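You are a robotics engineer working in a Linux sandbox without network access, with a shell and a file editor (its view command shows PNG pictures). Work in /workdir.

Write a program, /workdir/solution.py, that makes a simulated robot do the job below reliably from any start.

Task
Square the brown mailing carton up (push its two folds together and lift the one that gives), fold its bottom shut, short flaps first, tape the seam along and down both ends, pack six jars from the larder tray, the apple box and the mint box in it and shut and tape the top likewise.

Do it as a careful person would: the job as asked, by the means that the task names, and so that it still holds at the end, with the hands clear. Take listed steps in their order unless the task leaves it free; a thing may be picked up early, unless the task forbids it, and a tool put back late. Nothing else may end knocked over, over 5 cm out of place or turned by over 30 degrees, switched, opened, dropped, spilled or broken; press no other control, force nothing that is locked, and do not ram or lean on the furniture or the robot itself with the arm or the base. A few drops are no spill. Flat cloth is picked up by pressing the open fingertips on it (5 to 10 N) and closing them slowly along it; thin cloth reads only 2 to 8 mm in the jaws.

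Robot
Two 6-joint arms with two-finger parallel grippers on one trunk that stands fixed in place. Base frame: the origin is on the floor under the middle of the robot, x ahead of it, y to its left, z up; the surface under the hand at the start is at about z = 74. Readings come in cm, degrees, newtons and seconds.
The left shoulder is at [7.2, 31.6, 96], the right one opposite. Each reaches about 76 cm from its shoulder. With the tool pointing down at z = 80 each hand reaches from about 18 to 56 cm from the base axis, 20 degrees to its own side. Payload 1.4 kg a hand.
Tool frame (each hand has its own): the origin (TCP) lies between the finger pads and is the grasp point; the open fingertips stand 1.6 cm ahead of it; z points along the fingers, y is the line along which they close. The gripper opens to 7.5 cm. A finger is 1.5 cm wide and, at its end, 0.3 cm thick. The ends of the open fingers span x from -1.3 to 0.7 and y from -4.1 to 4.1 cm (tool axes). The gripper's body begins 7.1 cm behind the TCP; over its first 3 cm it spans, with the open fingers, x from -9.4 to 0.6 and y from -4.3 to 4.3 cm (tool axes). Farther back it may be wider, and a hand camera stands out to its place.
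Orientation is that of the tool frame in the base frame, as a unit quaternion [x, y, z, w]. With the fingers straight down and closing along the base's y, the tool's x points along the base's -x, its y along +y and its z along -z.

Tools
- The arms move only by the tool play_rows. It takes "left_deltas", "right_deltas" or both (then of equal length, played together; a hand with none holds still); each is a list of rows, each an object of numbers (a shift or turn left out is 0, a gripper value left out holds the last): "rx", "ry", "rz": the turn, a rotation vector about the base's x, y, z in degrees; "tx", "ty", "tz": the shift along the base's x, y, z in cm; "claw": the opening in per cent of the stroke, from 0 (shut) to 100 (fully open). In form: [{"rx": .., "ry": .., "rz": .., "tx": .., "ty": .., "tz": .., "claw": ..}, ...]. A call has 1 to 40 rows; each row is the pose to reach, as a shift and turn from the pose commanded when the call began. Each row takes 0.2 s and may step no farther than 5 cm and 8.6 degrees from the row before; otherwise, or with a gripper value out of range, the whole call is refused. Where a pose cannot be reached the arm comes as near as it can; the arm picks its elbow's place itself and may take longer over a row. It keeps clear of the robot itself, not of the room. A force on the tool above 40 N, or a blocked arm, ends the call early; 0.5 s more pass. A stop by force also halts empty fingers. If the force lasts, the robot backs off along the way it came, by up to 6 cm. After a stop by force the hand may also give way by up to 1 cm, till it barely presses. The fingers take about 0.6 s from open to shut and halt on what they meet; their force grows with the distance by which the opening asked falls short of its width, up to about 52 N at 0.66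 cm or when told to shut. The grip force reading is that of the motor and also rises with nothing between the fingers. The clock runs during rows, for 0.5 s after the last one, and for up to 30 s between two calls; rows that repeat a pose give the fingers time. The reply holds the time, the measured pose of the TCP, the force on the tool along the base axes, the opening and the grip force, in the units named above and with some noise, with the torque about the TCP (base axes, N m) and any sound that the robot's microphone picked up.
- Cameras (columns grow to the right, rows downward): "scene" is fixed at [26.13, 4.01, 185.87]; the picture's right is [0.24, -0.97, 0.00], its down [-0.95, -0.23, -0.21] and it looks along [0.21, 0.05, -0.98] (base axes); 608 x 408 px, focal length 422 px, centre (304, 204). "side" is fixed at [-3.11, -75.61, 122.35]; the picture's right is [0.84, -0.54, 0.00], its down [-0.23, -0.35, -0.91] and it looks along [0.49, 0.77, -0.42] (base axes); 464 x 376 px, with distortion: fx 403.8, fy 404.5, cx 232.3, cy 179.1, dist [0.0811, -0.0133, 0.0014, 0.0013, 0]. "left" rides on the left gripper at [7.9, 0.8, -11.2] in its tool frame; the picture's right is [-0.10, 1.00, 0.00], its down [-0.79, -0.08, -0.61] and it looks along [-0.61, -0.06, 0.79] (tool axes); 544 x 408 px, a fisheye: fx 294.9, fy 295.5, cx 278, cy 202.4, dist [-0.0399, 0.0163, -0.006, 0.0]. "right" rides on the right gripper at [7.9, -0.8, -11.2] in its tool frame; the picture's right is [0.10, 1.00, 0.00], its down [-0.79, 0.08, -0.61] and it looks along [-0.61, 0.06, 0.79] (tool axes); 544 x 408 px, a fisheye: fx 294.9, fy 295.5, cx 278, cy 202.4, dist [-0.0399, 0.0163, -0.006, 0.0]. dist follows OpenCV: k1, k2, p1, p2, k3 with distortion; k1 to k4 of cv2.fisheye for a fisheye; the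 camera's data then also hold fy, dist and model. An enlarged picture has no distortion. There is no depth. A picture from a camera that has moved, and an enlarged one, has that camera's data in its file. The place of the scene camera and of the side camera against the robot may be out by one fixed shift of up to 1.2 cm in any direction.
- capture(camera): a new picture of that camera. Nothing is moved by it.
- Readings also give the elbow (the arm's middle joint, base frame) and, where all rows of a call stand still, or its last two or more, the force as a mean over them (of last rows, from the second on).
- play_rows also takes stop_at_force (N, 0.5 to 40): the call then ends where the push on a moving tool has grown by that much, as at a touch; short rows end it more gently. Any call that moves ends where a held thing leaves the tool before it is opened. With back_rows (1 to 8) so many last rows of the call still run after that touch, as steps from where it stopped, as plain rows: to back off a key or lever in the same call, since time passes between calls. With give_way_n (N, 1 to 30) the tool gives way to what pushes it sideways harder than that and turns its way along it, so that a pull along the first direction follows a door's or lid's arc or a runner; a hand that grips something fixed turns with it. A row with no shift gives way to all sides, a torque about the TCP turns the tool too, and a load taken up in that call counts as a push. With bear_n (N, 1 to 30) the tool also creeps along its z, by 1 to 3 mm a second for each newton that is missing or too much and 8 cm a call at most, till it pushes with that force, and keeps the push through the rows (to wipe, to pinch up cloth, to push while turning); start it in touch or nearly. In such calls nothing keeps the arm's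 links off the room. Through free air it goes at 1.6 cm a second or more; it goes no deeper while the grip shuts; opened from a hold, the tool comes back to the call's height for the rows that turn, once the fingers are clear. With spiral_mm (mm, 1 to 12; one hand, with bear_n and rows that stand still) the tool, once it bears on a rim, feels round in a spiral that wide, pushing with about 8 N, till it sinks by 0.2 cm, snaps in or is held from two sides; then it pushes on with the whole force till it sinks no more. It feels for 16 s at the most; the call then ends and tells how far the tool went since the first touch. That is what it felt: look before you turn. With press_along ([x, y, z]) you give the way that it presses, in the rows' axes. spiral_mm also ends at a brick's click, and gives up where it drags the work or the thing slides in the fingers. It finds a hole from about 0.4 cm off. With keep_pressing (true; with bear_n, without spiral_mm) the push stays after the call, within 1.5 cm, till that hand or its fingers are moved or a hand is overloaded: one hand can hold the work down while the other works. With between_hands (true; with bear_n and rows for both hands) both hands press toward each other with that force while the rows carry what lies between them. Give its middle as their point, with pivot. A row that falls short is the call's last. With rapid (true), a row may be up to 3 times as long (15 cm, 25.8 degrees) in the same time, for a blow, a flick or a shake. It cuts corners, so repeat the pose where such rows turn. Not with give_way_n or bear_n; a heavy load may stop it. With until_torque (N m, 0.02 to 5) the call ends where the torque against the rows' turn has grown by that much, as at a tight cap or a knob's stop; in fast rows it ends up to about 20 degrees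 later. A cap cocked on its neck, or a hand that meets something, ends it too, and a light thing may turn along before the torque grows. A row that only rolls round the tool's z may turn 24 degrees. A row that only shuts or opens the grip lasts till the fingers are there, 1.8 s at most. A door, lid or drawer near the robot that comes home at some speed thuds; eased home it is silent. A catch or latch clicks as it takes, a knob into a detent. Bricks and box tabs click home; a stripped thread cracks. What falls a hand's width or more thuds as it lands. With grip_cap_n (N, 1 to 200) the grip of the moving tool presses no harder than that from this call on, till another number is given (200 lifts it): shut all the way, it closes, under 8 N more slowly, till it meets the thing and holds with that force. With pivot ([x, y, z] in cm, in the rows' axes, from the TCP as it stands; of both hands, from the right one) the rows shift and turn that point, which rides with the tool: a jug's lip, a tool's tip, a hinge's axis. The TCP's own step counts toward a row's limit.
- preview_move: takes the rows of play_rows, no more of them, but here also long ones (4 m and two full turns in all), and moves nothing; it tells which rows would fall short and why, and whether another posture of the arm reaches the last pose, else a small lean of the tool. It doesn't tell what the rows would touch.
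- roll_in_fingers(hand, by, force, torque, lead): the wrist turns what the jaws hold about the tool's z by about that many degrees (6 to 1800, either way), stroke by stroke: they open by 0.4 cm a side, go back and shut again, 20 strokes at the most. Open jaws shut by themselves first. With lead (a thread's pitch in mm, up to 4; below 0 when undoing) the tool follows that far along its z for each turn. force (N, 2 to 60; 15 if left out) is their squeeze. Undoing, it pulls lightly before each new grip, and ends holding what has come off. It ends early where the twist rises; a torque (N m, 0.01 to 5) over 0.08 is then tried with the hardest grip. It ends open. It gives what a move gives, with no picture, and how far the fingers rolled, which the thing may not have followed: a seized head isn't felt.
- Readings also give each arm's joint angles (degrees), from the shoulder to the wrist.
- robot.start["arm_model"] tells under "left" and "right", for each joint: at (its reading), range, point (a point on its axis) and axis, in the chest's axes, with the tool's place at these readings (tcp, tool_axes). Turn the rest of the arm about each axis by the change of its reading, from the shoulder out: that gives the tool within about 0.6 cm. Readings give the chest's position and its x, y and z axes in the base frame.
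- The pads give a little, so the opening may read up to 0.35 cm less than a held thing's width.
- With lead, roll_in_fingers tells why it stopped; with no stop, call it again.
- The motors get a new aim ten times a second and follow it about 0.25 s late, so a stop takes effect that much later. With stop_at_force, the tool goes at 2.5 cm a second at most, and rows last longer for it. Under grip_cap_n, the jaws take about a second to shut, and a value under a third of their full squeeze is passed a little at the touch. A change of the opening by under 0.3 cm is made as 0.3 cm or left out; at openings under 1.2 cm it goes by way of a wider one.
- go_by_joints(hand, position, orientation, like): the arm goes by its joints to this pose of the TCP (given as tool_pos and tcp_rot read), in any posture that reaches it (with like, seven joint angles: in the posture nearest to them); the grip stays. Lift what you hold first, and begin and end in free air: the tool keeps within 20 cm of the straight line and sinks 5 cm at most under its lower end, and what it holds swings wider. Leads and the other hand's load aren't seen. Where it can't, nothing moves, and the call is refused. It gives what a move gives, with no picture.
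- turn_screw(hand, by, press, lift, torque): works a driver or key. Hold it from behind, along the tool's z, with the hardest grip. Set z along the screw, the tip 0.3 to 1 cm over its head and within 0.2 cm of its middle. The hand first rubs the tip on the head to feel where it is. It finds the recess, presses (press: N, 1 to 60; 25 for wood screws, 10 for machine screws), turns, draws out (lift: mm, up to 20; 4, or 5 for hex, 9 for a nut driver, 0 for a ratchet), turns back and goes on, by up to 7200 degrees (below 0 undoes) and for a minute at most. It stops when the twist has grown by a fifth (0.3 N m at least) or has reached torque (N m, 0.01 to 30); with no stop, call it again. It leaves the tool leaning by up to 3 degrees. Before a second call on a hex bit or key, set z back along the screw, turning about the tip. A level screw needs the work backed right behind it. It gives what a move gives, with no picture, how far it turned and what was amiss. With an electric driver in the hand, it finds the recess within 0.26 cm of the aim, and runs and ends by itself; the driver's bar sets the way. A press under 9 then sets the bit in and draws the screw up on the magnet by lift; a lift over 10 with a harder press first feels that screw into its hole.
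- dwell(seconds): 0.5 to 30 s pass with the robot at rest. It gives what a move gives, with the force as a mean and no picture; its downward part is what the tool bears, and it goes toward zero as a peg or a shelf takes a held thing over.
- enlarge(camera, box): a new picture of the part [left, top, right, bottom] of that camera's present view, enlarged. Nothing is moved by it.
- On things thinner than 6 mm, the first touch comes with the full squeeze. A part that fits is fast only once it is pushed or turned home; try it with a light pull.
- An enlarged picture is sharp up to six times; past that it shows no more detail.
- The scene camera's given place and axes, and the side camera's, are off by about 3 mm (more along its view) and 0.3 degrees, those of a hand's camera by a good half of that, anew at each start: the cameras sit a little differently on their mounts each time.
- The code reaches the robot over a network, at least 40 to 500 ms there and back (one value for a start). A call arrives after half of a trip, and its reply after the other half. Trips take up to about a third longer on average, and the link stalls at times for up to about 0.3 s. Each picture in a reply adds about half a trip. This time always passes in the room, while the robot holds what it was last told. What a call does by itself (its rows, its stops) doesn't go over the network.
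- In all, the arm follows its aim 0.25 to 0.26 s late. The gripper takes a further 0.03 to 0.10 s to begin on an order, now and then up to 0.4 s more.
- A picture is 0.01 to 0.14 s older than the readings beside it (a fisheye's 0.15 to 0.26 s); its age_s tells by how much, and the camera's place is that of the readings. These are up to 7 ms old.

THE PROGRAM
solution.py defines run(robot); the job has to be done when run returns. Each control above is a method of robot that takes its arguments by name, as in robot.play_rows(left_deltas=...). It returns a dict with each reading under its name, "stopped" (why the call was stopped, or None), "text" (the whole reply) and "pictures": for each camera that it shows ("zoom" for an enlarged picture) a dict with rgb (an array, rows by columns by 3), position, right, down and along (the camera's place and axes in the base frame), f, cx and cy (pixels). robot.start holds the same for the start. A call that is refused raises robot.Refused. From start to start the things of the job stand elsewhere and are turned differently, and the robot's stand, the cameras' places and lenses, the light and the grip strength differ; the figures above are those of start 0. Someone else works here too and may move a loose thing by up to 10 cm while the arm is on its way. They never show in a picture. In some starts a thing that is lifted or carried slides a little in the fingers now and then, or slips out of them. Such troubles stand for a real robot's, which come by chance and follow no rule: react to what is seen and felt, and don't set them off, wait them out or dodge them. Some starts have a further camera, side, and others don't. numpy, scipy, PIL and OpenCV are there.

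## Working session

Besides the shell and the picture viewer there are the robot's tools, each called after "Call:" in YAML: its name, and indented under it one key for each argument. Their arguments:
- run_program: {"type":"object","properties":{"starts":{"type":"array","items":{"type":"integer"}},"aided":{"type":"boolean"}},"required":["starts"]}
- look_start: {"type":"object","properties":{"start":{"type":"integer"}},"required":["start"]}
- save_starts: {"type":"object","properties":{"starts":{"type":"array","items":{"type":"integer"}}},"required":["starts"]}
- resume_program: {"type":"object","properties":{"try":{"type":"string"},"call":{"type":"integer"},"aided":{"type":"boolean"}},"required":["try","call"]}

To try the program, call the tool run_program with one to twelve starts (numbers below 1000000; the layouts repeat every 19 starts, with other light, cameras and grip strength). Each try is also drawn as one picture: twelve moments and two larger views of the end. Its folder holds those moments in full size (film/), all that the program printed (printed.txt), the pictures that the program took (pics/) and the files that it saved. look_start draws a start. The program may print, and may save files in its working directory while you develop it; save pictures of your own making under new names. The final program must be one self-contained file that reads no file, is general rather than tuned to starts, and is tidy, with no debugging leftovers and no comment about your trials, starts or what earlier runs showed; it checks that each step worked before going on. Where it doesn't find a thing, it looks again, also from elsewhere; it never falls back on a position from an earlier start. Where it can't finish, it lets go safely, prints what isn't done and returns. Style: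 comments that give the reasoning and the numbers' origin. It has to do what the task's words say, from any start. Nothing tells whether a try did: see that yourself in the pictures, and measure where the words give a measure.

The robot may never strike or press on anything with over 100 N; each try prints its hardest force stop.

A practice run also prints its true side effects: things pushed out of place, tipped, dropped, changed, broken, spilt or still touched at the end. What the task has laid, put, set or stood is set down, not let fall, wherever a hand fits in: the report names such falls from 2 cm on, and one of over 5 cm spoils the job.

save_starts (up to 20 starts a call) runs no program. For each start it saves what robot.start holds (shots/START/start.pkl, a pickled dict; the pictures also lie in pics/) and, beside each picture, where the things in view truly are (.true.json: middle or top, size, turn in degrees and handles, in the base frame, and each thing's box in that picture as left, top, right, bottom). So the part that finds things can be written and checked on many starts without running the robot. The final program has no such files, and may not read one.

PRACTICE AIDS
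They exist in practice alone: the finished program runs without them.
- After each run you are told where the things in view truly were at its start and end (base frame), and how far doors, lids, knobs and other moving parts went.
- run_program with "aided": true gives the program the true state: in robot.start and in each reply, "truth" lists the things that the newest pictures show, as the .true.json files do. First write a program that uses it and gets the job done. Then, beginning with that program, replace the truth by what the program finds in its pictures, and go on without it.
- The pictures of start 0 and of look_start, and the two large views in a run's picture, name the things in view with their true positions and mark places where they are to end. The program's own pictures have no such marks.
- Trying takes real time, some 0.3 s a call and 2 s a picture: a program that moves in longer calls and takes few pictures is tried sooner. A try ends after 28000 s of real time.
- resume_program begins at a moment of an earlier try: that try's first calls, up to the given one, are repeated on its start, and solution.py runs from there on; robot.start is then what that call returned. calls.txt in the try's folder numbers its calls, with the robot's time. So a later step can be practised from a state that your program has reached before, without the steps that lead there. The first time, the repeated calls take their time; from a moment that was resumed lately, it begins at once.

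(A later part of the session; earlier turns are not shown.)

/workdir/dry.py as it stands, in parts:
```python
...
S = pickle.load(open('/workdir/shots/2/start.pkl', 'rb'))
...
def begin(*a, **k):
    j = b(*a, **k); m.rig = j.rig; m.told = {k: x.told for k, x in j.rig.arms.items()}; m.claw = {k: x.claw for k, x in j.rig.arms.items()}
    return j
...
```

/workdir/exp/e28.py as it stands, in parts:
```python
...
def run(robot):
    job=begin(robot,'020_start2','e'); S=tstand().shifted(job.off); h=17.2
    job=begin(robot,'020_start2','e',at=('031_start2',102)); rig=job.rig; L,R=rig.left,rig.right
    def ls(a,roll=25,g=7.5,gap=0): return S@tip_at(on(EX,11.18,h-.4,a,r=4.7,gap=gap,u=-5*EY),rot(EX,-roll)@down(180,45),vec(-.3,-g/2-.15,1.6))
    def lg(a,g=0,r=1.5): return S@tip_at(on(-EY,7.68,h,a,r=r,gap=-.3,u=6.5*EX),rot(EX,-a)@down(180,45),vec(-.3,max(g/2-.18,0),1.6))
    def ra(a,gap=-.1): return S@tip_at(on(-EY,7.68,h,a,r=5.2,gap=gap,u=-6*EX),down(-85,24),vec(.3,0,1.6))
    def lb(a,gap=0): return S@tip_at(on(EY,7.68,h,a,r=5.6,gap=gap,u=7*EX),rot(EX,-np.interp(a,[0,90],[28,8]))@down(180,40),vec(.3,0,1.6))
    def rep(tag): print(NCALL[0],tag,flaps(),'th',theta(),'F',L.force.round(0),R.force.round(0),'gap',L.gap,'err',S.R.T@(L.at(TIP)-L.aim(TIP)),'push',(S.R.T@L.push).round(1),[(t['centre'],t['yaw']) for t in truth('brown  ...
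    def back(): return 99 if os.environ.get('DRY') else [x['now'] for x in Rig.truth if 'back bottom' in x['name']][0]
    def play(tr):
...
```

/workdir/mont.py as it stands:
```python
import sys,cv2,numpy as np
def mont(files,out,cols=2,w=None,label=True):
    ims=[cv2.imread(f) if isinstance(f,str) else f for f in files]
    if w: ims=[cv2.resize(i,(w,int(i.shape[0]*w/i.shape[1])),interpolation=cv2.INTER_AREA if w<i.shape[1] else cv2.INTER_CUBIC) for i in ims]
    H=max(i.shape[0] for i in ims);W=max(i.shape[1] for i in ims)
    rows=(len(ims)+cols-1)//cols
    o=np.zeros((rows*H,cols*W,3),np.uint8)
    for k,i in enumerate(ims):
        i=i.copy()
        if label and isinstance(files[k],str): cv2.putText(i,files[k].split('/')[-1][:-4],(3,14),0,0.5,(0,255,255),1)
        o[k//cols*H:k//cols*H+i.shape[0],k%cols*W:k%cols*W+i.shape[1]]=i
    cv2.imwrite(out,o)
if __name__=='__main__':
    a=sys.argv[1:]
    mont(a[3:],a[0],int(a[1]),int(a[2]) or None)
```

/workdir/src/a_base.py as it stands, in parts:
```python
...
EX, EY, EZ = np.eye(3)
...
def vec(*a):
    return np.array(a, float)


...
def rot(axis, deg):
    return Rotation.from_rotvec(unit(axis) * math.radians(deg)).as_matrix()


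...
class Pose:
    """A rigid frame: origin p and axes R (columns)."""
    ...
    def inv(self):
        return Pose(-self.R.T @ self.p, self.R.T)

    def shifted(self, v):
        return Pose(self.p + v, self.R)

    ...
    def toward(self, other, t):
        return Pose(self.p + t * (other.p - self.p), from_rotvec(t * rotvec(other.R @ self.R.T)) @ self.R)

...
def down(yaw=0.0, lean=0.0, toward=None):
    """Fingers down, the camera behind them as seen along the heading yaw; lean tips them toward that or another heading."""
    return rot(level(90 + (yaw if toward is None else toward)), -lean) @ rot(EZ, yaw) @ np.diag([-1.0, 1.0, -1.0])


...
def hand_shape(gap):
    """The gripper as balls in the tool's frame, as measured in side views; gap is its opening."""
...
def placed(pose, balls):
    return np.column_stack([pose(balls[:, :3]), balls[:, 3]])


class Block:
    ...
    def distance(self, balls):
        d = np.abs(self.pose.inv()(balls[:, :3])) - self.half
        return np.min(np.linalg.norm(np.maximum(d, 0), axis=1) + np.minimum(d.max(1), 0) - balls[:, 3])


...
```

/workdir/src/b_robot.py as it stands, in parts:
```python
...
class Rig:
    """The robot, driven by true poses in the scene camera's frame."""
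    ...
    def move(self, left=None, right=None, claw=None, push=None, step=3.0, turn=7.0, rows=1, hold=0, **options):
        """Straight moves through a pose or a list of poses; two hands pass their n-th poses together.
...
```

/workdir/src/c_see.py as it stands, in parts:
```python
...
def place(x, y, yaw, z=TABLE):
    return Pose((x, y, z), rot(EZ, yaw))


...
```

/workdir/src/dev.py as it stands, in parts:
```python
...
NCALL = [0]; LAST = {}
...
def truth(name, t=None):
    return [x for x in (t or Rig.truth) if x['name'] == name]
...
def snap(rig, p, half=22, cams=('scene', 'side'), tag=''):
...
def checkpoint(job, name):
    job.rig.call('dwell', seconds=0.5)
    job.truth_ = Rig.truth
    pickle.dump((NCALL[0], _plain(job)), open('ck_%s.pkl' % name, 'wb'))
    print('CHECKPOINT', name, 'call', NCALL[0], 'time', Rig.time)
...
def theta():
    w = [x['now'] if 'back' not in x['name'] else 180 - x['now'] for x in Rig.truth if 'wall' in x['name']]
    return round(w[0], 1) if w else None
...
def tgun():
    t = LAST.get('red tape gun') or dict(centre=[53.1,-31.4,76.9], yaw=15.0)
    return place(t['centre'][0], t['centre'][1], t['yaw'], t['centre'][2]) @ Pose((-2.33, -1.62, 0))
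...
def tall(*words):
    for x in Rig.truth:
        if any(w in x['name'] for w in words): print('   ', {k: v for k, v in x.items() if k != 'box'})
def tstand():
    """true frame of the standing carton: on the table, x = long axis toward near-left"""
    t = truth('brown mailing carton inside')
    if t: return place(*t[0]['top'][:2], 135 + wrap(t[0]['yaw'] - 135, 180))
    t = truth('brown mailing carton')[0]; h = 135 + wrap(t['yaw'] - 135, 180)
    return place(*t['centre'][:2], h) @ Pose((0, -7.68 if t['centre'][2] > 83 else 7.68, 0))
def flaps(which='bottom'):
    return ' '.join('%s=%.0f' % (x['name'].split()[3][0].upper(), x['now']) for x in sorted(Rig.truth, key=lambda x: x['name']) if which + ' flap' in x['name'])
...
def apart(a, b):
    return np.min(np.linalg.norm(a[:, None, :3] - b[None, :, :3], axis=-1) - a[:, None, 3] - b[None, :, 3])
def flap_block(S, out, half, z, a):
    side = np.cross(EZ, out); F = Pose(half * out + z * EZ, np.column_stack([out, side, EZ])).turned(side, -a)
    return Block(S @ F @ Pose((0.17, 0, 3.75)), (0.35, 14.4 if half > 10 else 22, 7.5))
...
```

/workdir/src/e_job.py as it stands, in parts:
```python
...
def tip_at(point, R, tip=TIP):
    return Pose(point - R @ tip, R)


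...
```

```bash
cd /workdir && cat exp/e10.py exp/e15.py exp/e16.py; cat dry.py build.sh last.sh off.py
```

```text
def run(robot):
    job=begin(robot,'006_start2','a'); rig=job.rig
    off=job.off=job.flat.p-tframe().p
    F=job.flat; G=place(33,-10,0)
    def pads(F,dz): return {s:F@tip_at(vec(0,11*hand_sign(s),1.0+dz[s]),down(0)) for s in SIDES}
    z0={s:0 for s in SIDES}
    rig.move(**pads(F,{s:3 for s in SIDES}),claw=0); rig.move(**pads(F,{s:.8 for s in SIDES}),step=1)
    dz=rig.feel(pads(F,z0))
    rig.move(**pads(F,dz),push=-3*EZ,rows=2)
    rig.move(**pads(G,dz),push=-3*EZ+4*unit(G.p-F.p),step=1.2,turn=3)
    rig.move(**pads(G,dz),push=-3*EZ);rig.move(**pads(G,{s:4 for s in SIDES}),push=0)
    F=tframe().shifted(off); print(F.p,heading(F.R[:,0]))
    rig.left.contact=vec(-0.3,-0.3,1.6); rig.right.contact=vec(-0.3,-3.75,1.6)
    dz=dict(z0)
    def at(gap,zl,zr,th=2,ll=30):
        c=vec(-2,-3.5-15*math.cos(math.radians(th))-gap,zr+15*math.sin(math.radians(th))-0.52+dz['right'])
        return dict(left=F@tip_at(vec(-2,18.5+gap,zl+dz['left']),rot(EX,-ll)@down(0),rig.left.contact),
                    right=F@tip_at(c,rot(EX,14+th/6)@down(0),rig.right.contact))
    rig.move(**at(1.2,4,4),claw=dict(left=0,right=100)); rig.move(**at(1.2,1.2,1),step=1.5)
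    d=rig.feel(at(1.2,0.3,0)); print(d); dz.update(d)
    rig.move(**at(1.2,0.33,0.75),push=0); rig.move(**at(0,0.33,0.75),step=0.4)
    y=F.R[:,1]
    def rep(tag):
        o=[]
        for s,a in rig.arms.items():
            t=F.inv()@a.at; o.append('%s %s F %s'%(s[0],(t(a.contact)-dz[s]*EZ).round(1)[1:],(F.R.T@a.force).round(0)[1:]))
        c=truth('brown mailing carton')
        print(NCALL[0],tag,*o,theta(),c[0]['foot_top_z'][1] if c else '')
    for f,th in ((6,2),(6,10),(10,10),(14,10),(18,10),(22,10),(26,10)):
        rig.move(**at(0,0.33,0.75,th),push={'left':-f*y,'right':f*y},step=0.5,rows=3,hold=1); rep(f)
        if theta()>4: break
    else: return
    for th,f in ((16,11),(24,9),(35,6),(50,4),(70,3),(90,2)):
        u=unit(F(0,18.5,0)-at(0,0,0,th)['right'](rig.right.contact))
        rig.move(**at(0,0.33,0.75,th),push={'left':-f*u,'right':f*u},step=0.8,rows=3); rep(th)
    checkpoint(job,'b')
    for top in (90,115,135):
        ll=30 if top==90 else 45
        rig.move(**at(0,0.33,0.75,min(top,95),ll=ll),step=1.2); 
        if top>95: rig.move(right=[at(0,0.33,1.0,t)['right'] for t in np.arange(100,top+1,5)],step=1.2)
        rep(top); snap(rig,F(0,5,7),cams=('side',))
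        th=top
        while theta()<th+12 and th>15:
            th-=15; rig.move(right=at(0,0.33,0.75,th)['right'],push=0,step=1.2); rep(' back %d'%th)
        F=tframe().shifted(off)
        rig.move(**at(0,0.33,0.75,th,ll=30))
        rig.move(right=[at(0,0.33,0.75,t)['right'] for t in np.arange(th,91,5)] or rig.right.aim,step=1.2)
def run(robot):
    job=begin(robot,'015_start2','b'); rig=job.rig; L,R=rig.left,rig.right
    T=tbox().shifted(job.off); G=place(45,-4,0)
    relL,relR=T.inv()@L.aim,T.inv()@R.aim
    print(relL(L.contact),relR(R.contact),theta())
    def rt(T,th,lean,fwd,drop):
        c=vec(-2,-11-15*math.cos(math.radians(th)),0.7+15*math.sin(math.radians(th)))
        c+=drop*vec(0,1/math.tan(math.radians(th)),-1)+vec(0,-0.35/math.sin(math.radians(th)),0)
        return T@tip_at(c,rot(EY,-fwd)@rot(EX,lean)@down(0),R.contact)
    u=unit(vec(0,22,-15))
    rig.move(left=G@relL,right=rt(G,90,29,22,1.0),push={'left':-3*u,'right':3*u},step=1.2,turn=4); tshow('carried')
    rig.move(right=rt(G,92,12,22,1.45),step=.6,turn=4); show(rig,'straddle',['right'])
    rig.move(right=rt(G,92,12,22,1.45),push=vec(0,2,-7),rows=3); show(rig,'press',['right']); print(theta())
    snap(rig,G(0,0,10),cams=('side',))
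    rig.move(left=[L.aim.shifted(vec(0,3,3)),L.aim.shifted(vec(-4,10,14))],push=0); print(theta())
    rig.move(right=[rt(G,t,12,22,1.45) for t in np.arange(96,133,4)],push=vec(0,1,-6),step=1); print(theta(),R.force)
    for k in range(2): rig.call('dwell',seconds=4); print(theta())
    for t in (115,100,85):
        rig.move(right=rt(G,t,12,22,1.45).shifted(vec(0,-1,1)*(t<=100)),push=0,step=0.8); print(t,theta())
    rig.move(right=R.aim.shifted(vec(-3,-4,4))); print('rest',theta()); rig.move(right=Pose((25,-35,98),down(20))); print(theta())
    checkpoint(job,'d')
    T=tbox().shifted(job.off); th=theta(); L.contact=R.contact=TIP
    box=T@Pose((0,-15*math.cos(math.radians(th)),0.35+15*math.sin(math.radians(th))-7.5),np.column_stack([EY,EZ,EX]))
    hold=Pose((0.5,7.68,-12.3+1.5),tool_axes(rot(EY,-42)@EZ,EX))
    def held(b,p): return b@hold.turned(EX,p,vec(0,7.68,-4.8))
    grip=held(box,22); back=grip.shifted(-5*grip.R[:,2])
    rig.move(left=[back.shifted(3*EZ),back],claw=100); rig.move(left=grip,step=1.5); snap(rig,box.p,cams=('side',))
    rig.move(left=grip,claw=0,hold=4,grip_cap_n=20); show(rig,'grip',['left']); tshow()
    corners=np.array([[x,y,z] for x in (-11,11) for y in (-7.85,7.85) for z in (-12.3,12.3)])
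    path=[]; c1=vec(44,-3,0)
    for t in np.linspace(0,1,13):
        b=Pose(box.p+t*(c1-box.p),rot(EZ,t*(132-heading(box.R[:,0])))@rot(box.R[:,0],90*t)@box.R)
        b.p[2]+=TABLE+min(1,t*8)*2.0-b(corners)[:,2].min(); path.append(held(b,22-10*t))
    rig.move(left=path[:5],step=1.5,turn=5); snap(rig,box.p+5*EZ,cams=('side',))
    rig.move(left=path[5:9],step=1.5,turn=5); snap(rig,box.p+5*EZ,cams=('side',))
    rig.move(left=path[9:],step=1.5,turn=5); snap(rig,box.p+5*EZ,cams=('side',))
    end=held(b.shifted(-2*EZ),0)
    rig.move(left=end,step=0.5,turn=3); show(rig,'down',['left'])
    rig.move(left=end,claw=50,hold=2,grip_cap_n=200); rig.move(left=end.shifted(-5*end.R[:,2])); rig.move(left=Pose((20,42,100),down(0,20)))
    snap(rig,vec(44,-3,88)); tall('carton inside'); 
    save('card',rig.close_up(vec(84,-3,90),16))
    checkpoint(job,'e')
def run(robot):
    job=begin(robot,'019_start2','d'); rig=job.rig; L,R=rig.left,rig.right
    T=tbox().shifted(job.off); th=theta(); L.contact=R.contact=TIP
    box=T@Pose((0,-15*math.cos(math.radians(th)),0.35+15*math.sin(math.radians(th))-7.5),np.column_stack([EY,EZ,EX]))
    hold=Pose((0.5,7.68,-12.3+1.5),tool_axes(rot(EY,-42)@EZ,EX))
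    def held(b,p): return b@hold.turned(EX,p,vec(0,7.68,-4.8))
    grip=held(box,22); back=grip.shifted(-5*grip.R[:,2])
    rig.move(left=[back.shifted(3*EZ),back],claw=100); rig.move(left=grip,step=1.5); snap(rig,box.p,cams=('side',))
    rig.move(left=grip,claw=0,hold=4,grip_cap_n=20); show(rig,'grip',['left']); tshow()
    corners=np.array([[x,y,z] for x in (-11,11) for y in (-7.85,7.85) for z in (-12.3,12.3)])
    path=[]; c1=vec(44,-3,0)
    for t in np.linspace(0,1,13):
        b=Pose(box.p+t*(c1-box.p),rot(EZ,t*(132-heading(box.R[:,0])))@rot(box.R[:,0],90*t)@box.R)
        b.p[2]+=TABLE+min(1,t*8)*2.0-b(corners)[:,2].min(); path.append(held(b,22-10*t))
    rig.move(left=path[:5],step=1.5,turn=5); snap(rig,box.p+5*EZ,cams=('side',))
    rig.move(left=path[5:9],step=1.5,turn=5); snap(rig,box.p+5*EZ,cams=('side',))
    rig.move(left=path[9:],step=1.5,turn=5); snap(rig,box.p+5*EZ,cams=('side',))
    end=held(b.shifted(-2*EZ),0)
    rig.move(left=end,step=0.5,turn=3); show(rig,'down',['left'])
    rig.move(left=end,claw=50,hold=2,grip_cap_n=200); rig.move(left=end.shifted(-5*end.R[:,2])); rig.move(left=Pose((20,42,100),down(0,20)))
    snap(rig,vec(44,-3,88)); tall('carton')
    save('card',rig.close_up(vec(84,-3,90),16))
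    checkpoint(job,'e')
"""dry run of solution.py on a kinematic mock (resume experiments only): crashes and LIMIT warnings."""
import runpy, pickle, os, sys, json, numpy as np, re, glob
from scipy.spatial.transform import Rotation
os.environ['DRY']='1'; os.makedirs('/tmp/dry', exist_ok=True)
G = runpy.run_path('/workdir/solution.py'); G = G['run'].__globals__
S = pickle.load(open('/workdir/shots/2/start.pkl', 'rb'))
T = json.load(open('/workdir/shots/2/pics/000_scene.true.json'))['things']
GUN = dict(name='red tape gun', centre=[53.1,-31.4,76.9], yaw=15.0, tilt=0)
class Mock:
    class Refused(Exception): pass
    start = dict(S, truth=T)
    def __init__(s): s.t = 0; s.told = None
    def reply(s):
        r = dict(stopped=None, text='', time=s.t, truth=(G['Rig'].truth or T) + ([] if G['truth']('red tape gun') else [GUN]), pictures={})
        for k, a in s.rig.arms.items():
            p = s.told[k]; q = G['solve_arm'](k, p)[0]
            r.update({k+'_joint angles': np.insert(q, 2, 0), k+'_tool_pos': p.p, k+'_tcp_rot': Rotation.from_matrix(p.R).as_quat(), k+'_ft_force': [0,0,7], k+'_moment': [0,0,0], k+'_finger_gap': s.claw[k]*.075, k+'_finger_force': 0})
        return r
    def play_rows(s, **a):
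        for k in ('left', 'right'):
            rows = a.get(k+'_deltas')
            if not rows: continue
            p0 = last = s.told[k]; assert len(rows) <= 40
            for r in rows:
                p = G['Pose'](p0.p + [r['tx'], r['ty'], r['tz']], G['from_rotvec']([r['rx'], r['ry'], r['rz']]) @ p0.R)
                d, an = last.gap(p); assert d <= 5 and an <= 8.6, (d, an); last = p
            s.told[k] = last; s.claw[k] = r['claw']; n = len(rows)
        s.t += 0.2*n + 0.7
        return s.reply()
    def dwell(s, seconds): s.t += seconds; return s.reply()
    def capture(s, camera): return dict(pictures={camera: S['pictures'][camera]}, stopped=None)
    def enlarge(s, camera, box): return dict(pictures={'zoom': S['pictures'][camera]}, stopped=None)
m = Mock(); b = G['begin']
def begin(*a, **k):
    j = b(*a, **k); m.rig = j.rig; m.told = {k: x.told for k, x in j.rig.arms.items()}; m.claw = {k: x.claw for k, x in j.rig.arms.items()}
    return j
G['begin'] = begin
os.chdir('/tmp/dry')
import io, contextlib
buf = io.StringIO()
try:
    with contextlib.redirect_stdout(buf): G['run'](m)
finally:
    L = [l for l in buf.getvalue().split('\n') if 'LIMIT' in l or len(sys.argv) > 1]
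    print('\n'.join(L[:25 if len(sys.argv) == 1 else 200])); print('dry time %.0f' % m.t)
#!/bin/bash
# build.sh exp/file.py : dev build
cd /workdir; cat src/[a-z]_*.py src/dev.py $1 > solution.py; python3 -m py_compile solution.py
#!/bin/bash
# last.sh [cols] [width] [glob]: montage of the snaps of the newest run
d=$(ls -d /workdir/runs/* | sort | tail -1); python3 /workdir/mont.py /workdir/v.png ${1:-3} ${2:-464} $d/${3:-s[0-9]*}.png; echo $d
import glob,pickle
for f in sorted(glob.glob('/workdir/src/[a-z]_*.py'))+['/workdir/src/dev.py']: exec(open(f).read())
np.set_printoptions(precision=2, suppress=True, linewidth=200)
def mkview(d):
    v=View.__new__(View); v.__dict__.update(d); v.pose=Pose(*d['pose']); return v
def save(name, v):
    cv2.imwrite(name, cv2.cvtColor(v.rgb if isinstance(v, View) else v, cv2.COLOR_RGB2BGR))
def loadpic(path):
    import json
    d=json.load(open(path+'.json')); d['rgb']=cv2.cvtColor(cv2.imread(path+'.png'),cv2.COLOR_BGR2RGB); return View(d)
def ortho(v,z,x0,x1,y0,y1,res):
    X,Y=np.meshgrid(np.arange(x1,x0,-res),np.arange(y1,y0,-res),indexing='ij')
    P=np.stack([X,Y,np.full_like(X,z)],-1)
    px=v.pixel(P).astype(np.float32)
    ok=(((P-v.pose.p)@v.pose.R)[...,2]>1)&(px[...,0]>=0)&(px[...,1]>=0)&(px[...,0]<v.rgb.shape[1]-1)&(px[...,1]<v.rgb.shape[0]-1)
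    return cv2.remap(v.rgb,px[...,0],px[...,1],cv2.INTER_LINEAR)*ok[...,None].astype(np.uint8),ok
def mkbench(d):
    b=BenchMap.__new__(BenchMap); b.__dict__.update(d); b.pose=Pose(*d['pose']); b.points=grid(Pose((0,0,TABLE)),b.XS,b.YS,b.RES); return b
def benches():
    import json
    for f in sorted(glob.glob('/workdir/runs/005*/data.pkl'))+sorted(glob.glob('/workdir/runs/004*/data.pkl')):
        s=int(f.split('start')[1].split('/')[0]); D=pickle.load(open(f,'rb'))
        b=mkbench(D['map']) if 'map' in D else BenchMap([mkview(t) for t in D['tiles']])
        yield s,b,json.load(open(f'/workdir/shots/{s%19}/pics/000_scene.true.json'))['things']
```

View /workdir/start0/pics/000_scene.png

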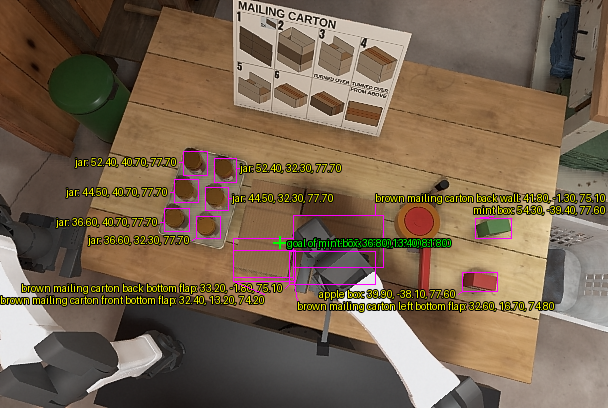

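```bash
cd /workdir
cat > k.py <<'E'
exec(open('off.py').read())
h=17.2; S=Pose()
def on(out,half,z,a,r=6.0,gap=0.0,u=0):
    a=math.radians(a); n=out*math.cos(a)+EZ*math.sin(a); d=-out*math.sin(a)+EZ*math.cos(a)
    return half*out+z*EZ+r*d+(0.3+gap)*n+u
def lg(a,g=0,r=1.5,u=6.5,lean=45): return S@tip_at(on(-EY,7.68,h,a,r=r,gap=-.3,u=u*EX),rot(EX,-a)@down(180,lean),vec(-.3,max(g/2-.18,0),1.6))
def rb(a,gap=0,u=-1): return S@tip_at(on(EY,7.68,h,a,r=5.6,gap=gap,u=u*EX),down(-88,np.interp(a,[0,90],[46,30])),vec(.3,0,1.6))
for u,lean in ((6.5,45),(8,45),(6.5,55)):
  for a in (34,38,42,46):
    hb=placed(lg(a,u=u,lean=lean),hand_shape(.35))
    print(u,lean,a,'B sweep',min(flap_block(S,EY,7.68,h,b).distance(hb) for b in range(0,91,5)).round(2),[min(apart(hb,placed(rb(b,u=x),hand_shape(0))) for b in range(0,91,10)).round(1) for x in (-3,-1,1)])
E
python3 k.py; tail -30 runs/031_start2/printed.txt | cut -c1-260
```

```text
6.5 45 34 B sweep 1.11 [np.float64(4.0), np.float64(2.2), np.float64(0.7)]
6.5 45 38 B sweep 0.38 [np.float64(4.0), np.float64(2.2), np.float64(0.7)]
6.5 45 42 B sweep -0.37 [np.float64(4.1), np.float64(2.3), np.float64(0.8)]
6.5 45 46 B sweep -0.86 [np.float64(4.1), np.float64(2.4), np.float64(0.9)]
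8 45 34 B sweep 1.45 [np.float64(5.4), np.float64(3.5), np.float64(1.8)]
8 45 38 B sweep 0.65 [np.float64(5.4), np.float64(3.6), np.float64(1.8)]
8 45 42 B sweep -0.17 [np.float64(5.5), np.float64(3.6), np.float64(1.9)]
8 45 46 B sweep -0.86 [np.float64(5.5), np.float64(3.7), np.float64(2.0)]
6.5 55 34 B sweep 1.3 [np.float64(5.8), np.float64(3.9), np.float64(2.2)]
6.5 55 38 B sweep 0.55 [np.float64(5.9), np.float64(4.0), np.float64(2.2)]
6.5 55 42 B sweep -0.25 [np.float64(5.9), np.float64(4.0), np.float64(2.3)]
6.5 55 46 B sweep -0.93 [np.float64(6.0), np.float64(4.1), np.float64(2.3)]
99 left on B=-1 F=1 L=113 R=100 th 89.6 F [-0.  1.  5.] [-1. -1.  4.] gap 7.48 err [ 0.53  0.16 -0.44] push [ 0.   0.  -4.5] [([37.7, -8.2, 86.4], -48.0)]
100 settled B=-1 F=1 L=111 R=100 th 89.6 F [0. 1. 3.] [ 0. -2.  4.] gap 7.48 err [ 0.3   0.09 -0.41] push [-1.5 -0.7 -4.9] [([37.7, -8.2, 86.4], -48.0)]
101 pinch B=35 L=101 R=102 th 88.5 F [3. 2. 8.] [-1. -2.  3.] gap 2.82 err [-0.15  0.07  0.21] push [-1.5  1.  -6.7] [([37.1, -8.7, 86.4], -47.0)]
102 grip B=43 L=87 R=104 th 88.4 F [-1. -0. -2.] [-1. -0.  3.] gap 0.34 err [-0.02  0.12 -0.21] push [0. 0. 0.] [([37.2, -8.6, 86.4], -47.0)]
[104] T : C [37.2, -8.6, 86.4] yaw -47 tilt 88; backB=43; backW=92; leftB=87; leftW=88; rightB=104; rightW=88
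106 63 B=56 F=1 L=89 R=88 th 88.5 F [0. 2. 5.] [-4. -4. -4.] gap 0.37 err [ 0.53 -0.7   0.77] push [0. 0. 0.] [([39.9, -7.9, 86.6], -39.0)]
107 taken B=59 F=1 L=89 R=88 th 88.5 F [-0.  2.  1.] [2. 1. 2.] gap 0.34 err [ 0.47 -0.55  0.41] push [0. 0. 0.] [([40.4, -8.3, 86.5], -36.0)]
[109] T : C [40.4, -8.3, 86.5] yaw -36 tilt 88; backB=59; backW=92; frontB=1; leftB=89; leftW=88; rightB=88
111 left out B=53 L=89 R=88 th 88.5 F [ 2. -0. -1.] [1. 1. 2.] gap 0.71 err [-0.2   0.11  0.23] push [0. 0. 0.] [([33.4, -3.1, 86.4], -35.0)]
113 A B=53 L=89 R=88 th 88.5 F [ 1.  0. -1.] [-4. -2. -1.] gap 0.71 err [-0.19  0.12  0.24] push [0. 0. 0.] [([33.4, -3.1, 86.4], -35.0)]
```

```bash
cd /workdir && cat > exp/e29.py <<'E'
def on(out,half,z,a,r=6.0,gap=0.0,u=0):
    a=math.radians(a); n=out*math.cos(a)+EZ*math.sin(a); d=-out*math.sin(a)+EZ*math.cos(a)
    return half*out+z*EZ+r*d+(0.3+gap)*n+u
def run(robot):
    job=begin(robot,'020_start2','e'); S=tstand().shifted(job.off); h=17.2
    job=begin(robot,'020_start2','e',at=('031_start2',102)); rig=job.rig; L,R=rig.left,rig.right
    def lg(a,g=0,r=1.5): return S@tip_at(on(-EY,7.68,h,a,r=r,gap=-.3,u=6.5*EX),rot(EX,-a)@down(180,45),vec(-.3,max(g/2-.18,0),1.6))
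    def rb(a,gap=0): return S@tip_at(on(EY,7.68,h,a,r=5.6,gap=gap,u=-1.5*EX),down(-88,np.interp(a,[0,90],[46,28])),vec(.3,0,1.6))
    def nrm(out,a): return S.R@(out*math.cos(math.radians(a))+EZ*math.sin(math.radians(a)))
    def la(a,gap=0): return S@tip_at(on(-EY,7.68,h,a,r=4.4,gap=gap,u=6.5*EX),rot(EX,-np.interp(a,[20,90],[20,0]))@down(180,42),vec(.3,3.3,1.6))
    def rep(tag): print(NCALL[0],tag,flaps(),'th',theta(),'F',L.force.round(0),R.force.round(0),'gap',L.gap,[(t['centre'],t['yaw']) for t in truth('brown mailing carton')])
    def ang(n): return 99 if os.environ.get('DRY') else [x['now'] for x in Rig.truth if n+' bottom' in x['name']][0]
    def play(s,tr):
        if rig.play({s:tr+tr[-1:]}): rig.play({s:tr[-1:]*2})
    rig.move(right=[S@tip_at(vec(-6,1.8,h+2),down(-86,29)),S@tip_at(vec(-6,1.8,h+9),down(-88,36)),S@tip_at(vec(-3,10,h+9),down(-88,46)),rb(0,1.2)],step=2.5); rep('up')
    rig.move(left=lg(42),step=1,turn=4); rep('42')
    play('right',[(rb(a),0,-nrm(EY,a)*min(a/20,1)*4) for a in range(0,91,6)]); rep('B')
    rig.move(right=rb(90),push=-15*EZ,rows=3); rep('pinned'); snap(rig,S(0,0,17),half=16)
    if ang('front')<70: return
    o=lg(36,r=2.2)
    play('left',[(L.aim.toward(lg(36),t),30*t,np.zeros(3)) for t in (.3,.6,1)]+[(o,30,np.zeros(3))]); rep('open')
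    rig.move(left=o.shifted(S.R@vec(7.5,0,0)-1.5*o.R[:,2]),step=2); rep('left out')
    rig.move(left=la(20,1.5).shifted(S.R@vec(8.5,0,1)),claw=88,hold=1)
    rig.move(left=la(20,1.5),step=2); rep('left in')
    play('left',[(la(a),88,-nrm(-EY,a)*min((a-20)/20,1)*5) for a in range(20,91,5)]); rep('A')
    rig.move(left=la(90),push=-18*EZ,rows=3); rep('held'); snap(rig,S(0,0,17),half=16)
    rig.move(right=[R.aim.shifted(3*EZ),R.aim.shifted(vec(-4,-14,5)),Pose((44,-38,95),down(10,20))],push=0,step=3); rep('right off')
    snap(rig,S(0,0,17),half=16)
    if ang('back')<70: return
    G=tgun().shifted(job.off)
    A=Pose((-3.4,0,-0.7),down(0,25)); B=Pose((-1.6,0,-0.7),down(180))
    rig.move(right=[(G@A).shifted(7*EZ),G@A],claw=60,step=2.5); rig.move(right=G@A,claw=0,hold=3)
    R.load=(A.inv()(4,1.5,0),3.7); H=place(35,-46,60,76.9)
    rig.move(right=[(G@A).shifted(6*EZ),(H@A).shifted(6*EZ),(H@A).shifted(.8*EZ)],step=2.5)
    R.load=(np.zeros(3),0)
    rig.move(right=H@A,step=.5); rig.move(right=H@A,claw=60,hold=2)
    mid=Pose(H.p+vec(0,0,12),down(-25))
    rig.move(right=[(H@A).shifted(8*EZ),mid,(H@B).shifted(8*EZ),H@B],step=2.5,turn=8); rig.move(right=H@B,claw=0,hold=3)
    R.load=(B.inv()(4,1.5,0),3.7)
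    rig.move(right=(H@B).shifted(14*EZ),step=2.5)
    C=S.shifted(17.38*EZ)
    def gun(u,z,psi):
        gx=-EZ*math.cos(math.radians(psi))-EX*math.sin(math.radians(psi)); gy=-EX*math.cos(math.radians(psi))+EZ*math.sin(math.radians(psi))
        return C@Pose((u,0,z),np.column_stack([gx,gy,np.cross(gx,gy)]))@Pose((-16.45,3.4,0))@B
    rig.move(right=[Pose((42,-40,102),(H@B).toward(gun(-17,0,-15),.3).R),gun(-19,-2,-15)]); rep('gun'); tall('gun','tape')
    snap(rig,S(-8,0,20),half=22,cams=('scene','side','right'))
    checkpoint(job,'g')
E
./build.sh exp/e29.py && python3 dry.py
```

```text
dry time 51
```

Call:
resume_program:
  try: "031_start2"
  call: 102
  aided: true

```text
start 2: the program ran to its end; ended at 211 s after 6 calls; force stops 0; side effects: pc carton is still touched; pc carton left bottom is still touched; pc carton back bottom is still touched; pc carton front bottom is still touched; picture: runs/034_start2/film.png
truly, at the start (base frame, cm): brown mailing carton middle [42.4, 0.3, 74.2], turned -110.0 degrees; jar middle [57.4, 30.7, 77.7], turned -90.0 degrees; brown mailing carton inside top [38.4, 1.7, 81.8], turned -110.0 degrees; jar middle [57.4, 22.3, 77.7], turned -81.0 degrees; jar middle [49.5, 30.7, 77.7], turned -81.0 degrees; jar middle [49.5, 22.3, 77.7], turned -99.0 degrees; jar middle [41.6, 30.7, 77.7], turned -99.0 degrees; jar middle [41.6, 22.3, 77.7], turned -90.0 degrees; apple box middle [43.8, -51.8, 77.6], turned -102.0 degrees; mint box middle [56.1, -49.3, 77.6], turned -58.0 degrees; brown mailing carton back bottom flap middle [29.1, -10.8, 75.1], turned to 0.0 degrees (shut 90.0, open 0.0); brown mailing carton back wall middle [37.1, -13.8, 75.1], turned to 178.0 degrees (shut 90.0, open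 0.0); brown mailing carton right bottom flap middle [28.2, -14.2, 74.4], turned to -0.0 degrees (shut 90.0, open 0.0); brown mailing carton right wall middle [35.9, -17.1, 74.4], turned to 2.0 degrees (shut 90.0, open 0.0); brown mailing carton back top flap middle [45.2, -16.8, 75.1], turned to 0.0 degrees (shut 90.0, open 0.0); brown mailing carton right top flap middle [43.6, -19.9, 74.4], turned to -0.0 degrees (shut 90.0, open 0.0)
truly, at the end (base frame, cm): brown mailing carton middle [40.6, -6.7, 86.4], turned -38.0 degrees; jar middle [57.4, 30.7, 77.7], turned -90.0 degrees; brown mailing carton inside top [45.1, -0.9, 91.1], turned -38.0 degrees; jar middle [57.4, 22.3, 77.7], turned -81.0 degrees; jar middle [49.5, 30.7, 77.7], turned -81.0 degrees; jar middle [49.5, 22.3, 77.7], turned -99.0 degrees; jar middle [41.6, 30.7, 77.7], turned -99.0 degrees; jar middle [41.6, 22.3, 77.7], turned -90.0 degrees; apple box middle [43.8, -51.8, 77.6], turned -102.0 degrees; mint box middle [56.1, -49.3, 77.6], turned -58.0 degrees; brown mailing carton front bottom flap middle [41.4, -5.7, 94.6], turned to 29.4 degrees (shut 90.0, open 0.0); brown mailing carton left bottom flap middle [39.4, 3.4, 91.6], turned to 87.0 degrees (shut 90.0, open 0.0); brown mailing carton back bottom flap middle [48.5, 2.8, 95.1], turned to 39.1 degrees (shut 90.0, open 0.0); brown mailing carton left wall middle [36.6, 6.1, 87.0], turned to 88.4 degrees (shut 90.0, open 0.0); brown mailing carton back wall middle [50.3, 5.1, 87.5], turned to 91.6 degrees (shut 90.0, open 0.0); brown mailing carton right bottom flap middle [51.1, -5.5, 91.5], turned to 87.6 degrees (shut 90.0, open 0.0)
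truly, parts that move: brown mailing carton back bottom flap turns from 90 (shut) to 0 (open) degrees: 0 at the start, 0 to 43.3 on the way, 39.1 at the end; brown mailing carton back wall turns from 90 (shut) to 0 (open) degrees: 178 at the start, 91.5 to 178 on the way, 91.6 at the end; brown mailing carton right bottom flap turns from 90 (shut) to 0 (open) degrees: -0 at the start, -0 to 103.9 on the way, 87.6 at the end; brown mailing carton right wall turns from 90 (shut) to 0 (open) degrees: 2 at the start, 2 to 88.4 on the way, 88.4 at the end; brown mailing carton back top flap turns from 90 (shut) to 0 (open) degrees: 0 at the start, 0 to 0 on the way, 0 at the end; brown mailing carton right top flap turns from 90 (shut) to 0 (open) degrees: -0 at the start, -0 to -0 on the way, -0 at the end; brown mailing carton left bottom flap turns from 90 (shut) to 0 (open) degrees: 87 at the start, 86.3 to 87 on the way, 87 at the end; brown mailing carton left wall turns from 90 (shut) to 0 (open) degrees: 88.4 at the start, 88.4 to 88.5 on the way, 88.4 at the end
103 up B=43 F=1 L=87 R=88 th 88.5 F [-0. -1.  1.] [ 0. -0.  1.] gap 0.34 [([37.3, -8.6, 86.4], -47.0)]
104 42 B=38 F=1 L=86 R=88 th 88.4 F [-0. -0. -2.] [-1. -1.  0.] gap 0.31 [([37.4, -8.5, 86.4], -47.0)]
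105 B B=39 F=29 L=87 R=88 th 88.4 F [ 4.  5. -1.] [-6. -8.  9.] gap 0.37 [([40.6, -6.7, 86.4], -38.0)]
106 pinned B=39 F=29 L=87 R=88 th 88.4 F [4. 5. 0.] [-3. -6. 24.] gap 0.37 [([40.6, -6.7, 86.4], -38.0)]
[108] T : C [40.6, -6.7, 86.4] yaw -38 tilt 86; backB=39; backW=92; frontB=29; leftB=87; leftW=88; rightB=88
```

```bash
cd /workdir && ./last.sh 2 560
```

```text
/workdir/runs/034_start2
```

View /workdir/v.png

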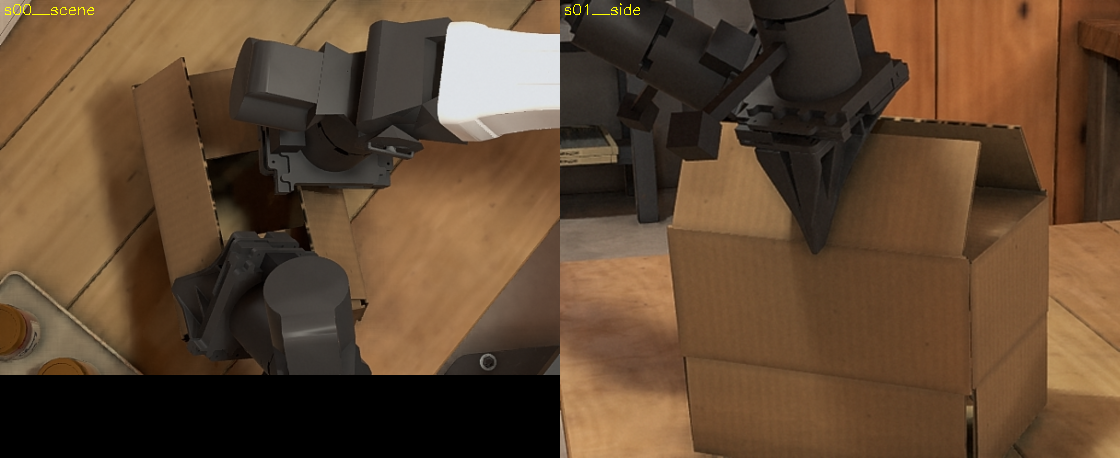

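```bash
cd /workdir && cat > k.py <<'E'
exec(open('off.py').read())
for run in ('022','023','024','026','029','031','032','033','034'):
    f=open(f'runs/{run}_start2/states.pkl','rb'); last=None
    while True:
        try: n,arms,T=pickle.load(f)
        except EOFError: break
        d={x['name'].split()[3][0].upper():x['now'] for x in T if 'bottom flap' in x['name']}
        w=[x['now'] for x in T if 'left wall' in x['name'] or 'right wall' in x['name']]
        row=(d.get('B'),d.get('F'),d.get('L'),d.get('R'),w[0] if w else None)
        if row!=last and max(row[0] or 0,row[1] or 0)>3: print(run,n,'A %s B %s near %s far %s rack %s'%row)
        last=row
E
python3 k.py | head -70; grep -h "front bottom" runs/034_start2/*.txt | cut -c1-200 | head; ls runs/034_start2 runs/034_start2/film
```

```text
022 109 A 5.3 B 5.0 near 59.9 far 61.7 rack 89.8
022 110 A 5.1 B 5.4 near 59.9 far 61.7 rack 90.0
022 113 A 5.3 B 5.5 near 60.0 far 61.7 rack 89.9
022 114 A 4.2 B 4.2 near 59.9 far 61.6 rack 89.6
022 115 A 2.8 B 3.4 near 59.9 far 61.7 rack 89.7
022 116 A 2.3 B 3.6 near 59.9 far 61.7 rack 89.8
023 113 A 7.0 B 8.0 near 68.7 far 71.1 rack 90.1
023 115 A 7.1 B 8.0 near 68.7 far 71.2 rack 90.1
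023 116 A 7.1 B 8.0 near 68.9 far 71.3 rack 90.1
023 117 A 7.4 B 8.1 near 69.1 far 71.3 rack 90.0
023 118 A 7.9 B 7.3 near 69.2 far None rack 89.8
023 119 A 7.9 B 7.3 near 69.3 far None rack 89.8
023 121 A 3.4 B None near 68.5 far None rack 88.4
024 116 A 14.0 B 11.4 near 78.5 far 80.6 rack 89.5
024 119 A 14.1 B 12.2 near 78.4 far 80.6 rack 89.6
024 120 A 8.3 B 15.7 near 78.7 far 80.6 rack 90.2
024 121 A 6.9 B 8.9 near 78.3 far None rack 89.2
024 131 A 3.1 B None near 78.2 far None rack 88.8
024 133 A 3.2 B None near 78.2 far None rack 88.7
026 103 A -0.6 B 27.0 near 81.5 far 92.0 rack 91.2
026 106 A -0.6 B 28.0 near 81.7 far 86.2 rack 91.1
026 107 A -0.6 B 10.5 near 78.9 far 71.4 rack 89.2
026 108 A -0.5 B 10.2 near 78.2 far 71.2 rack 89.3
026 109 A -0.5 B 10.2 near 78.1 far 71.2 rack 89.3
026 110 A -0.5 B 10.6 near 78.2 far 71.3 rack 89.2
026 111 A -0.5 B 10.8 near 78.5 far 71.6 rack 89.2
026 112 A -0.5 B 10.9 near 78.6 far 71.7 rack 89.2
026 113 A -0.5 B 10.9 near 78.6 far 71.8 rack 89.2
026 114 A -0.5 B 11.0 near 78.7 far 71.8 rack 89.2
026 115 A -0.5 B 11.3 near 79.0 far 72.3 rack 89.2
026 116 A -0.5 B 11.2 near 79.2 far 72.4 rack 89.2
026 117 A -0.5 B 9.2 near 79.1 far 67.1 rack 88.9
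026 120 A -0.5 B 9.2 near 79.0 far 67.0 rack 88.9
026 121 A -0.5 B 9.1 near 79.0 far 67.0 rack 88.9
026 123 A -0.5 B 9.1 near 79.0 far 66.9 rack 88.9
026 125 A -0.5 B 9.1 near 78.9 far 66.8 rack 88.9
026 127 A -0.5 B 9.0 near 78.9 far 66.8 rack 88.9
026 128 A -0.5 B 9.0 near 78.8 far 66.7 rack 88.9
026 130 A -0.5 B 8.7 near 77.8 far 66.5 rack 89.0
026 131 A -0.5 B 8.6 near 77.7 far 66.5 rack 89.0
026 132 A -0.5 B 7.8 near 85.5 far 55.8 rack 87.8
026 134 A -0.5 B 7.8 near 85.5 far 55.9 rack 87.8
029 99 A 31.6 B 0.6 near 86.5 far 102.2 rack 87.4
029 101 A 31.7 B 0.6 near 86.5 far 102.2 rack 87.4
029 102 A 12.2 B 0.3 near 66.0 far 102.8 rack 87.4
029 103 A 11.6 B 0.9 near 65.5 far 87.5 rack 87.5
031 101 A 34.9 B None near 101.0 far 102.1 rack 88.5
031 102 A 43.3 B None near 87.0 far 103.9 rack 88.4
031 105 A 46.3 B 0.6 near 87.7 far 87.9 rack 88.5
031 106 A 55.9 B 0.6 near 88.7 far 88.3 rack 88.5
031 107 A 59.4 B 0.6 near 89.3 far 88.5 rack 88.5
031 110 A 55.3 B 0.6 near 89.1 far 88.4 rack 88.4
031 111 A 52.7 B None near 88.8 far 88.2 rack 88.5
031 112 A 52.6 B None near 88.8 far 88.2 rack 88.5
031 113 A 52.6 B None near 88.7 far 88.2 rack 88.5
032 103 A 43.3 B 0.6 near 87.1 far None rack 88.5
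032 104 A 31.8 B 0.6 near 88.7 far None rack 88.4
032 105 A 25.3 B 1.6 near 80.0 far None rack 88.3
032 106 A 12.4 B 1.5 near 76.4 far None rack 88.3
032 107 A -0.4 B 3.1 near 78.1 far None rack 91.1
033 103 A 43.2 B 0.6 near 87.0 far 87.8 rack 88.4
033 104 A 60.3 B 0.6 near 89.4 far 88.4 rack 88.7
033 105 A 60.6 B None near 89.4 far 88.4 rack 88.7
033 106 A 62.2 B None near 89.7 far 88.5 rack 88.7
033 109 A 43.1 B None near 89.9 far 85.8 rack 90.4
033 110 A 42.3 B None near 89.8 far 85.7 rack 90.4
033 111 A 42.2 B None near 89.8 far 85.6 rack 90.4
034 103 A 43.2 B 0.6 near 87.0 far 87.8 rack 88.5
034 104 A 37.6 B 0.9 near 86.3 far 87.5 rack 88.4
034 105 A 39.1 B 29.1 near 87.0 far 87.7 rack 88.4
runs/034_start2:
calls.txt
film
film.png
pics
printed.txt
s00__scene.png
s01__side.png
solution.py
states.pkl

runs/034_start2/film:
00_197s.png
01_197s.png
02_197s.png
03_208s.png
04_208s.png
05_208s.png
06_208s.png
07_208s.png
08_208s.png
09_211s.png
10_211s.png
11_211s.png
```

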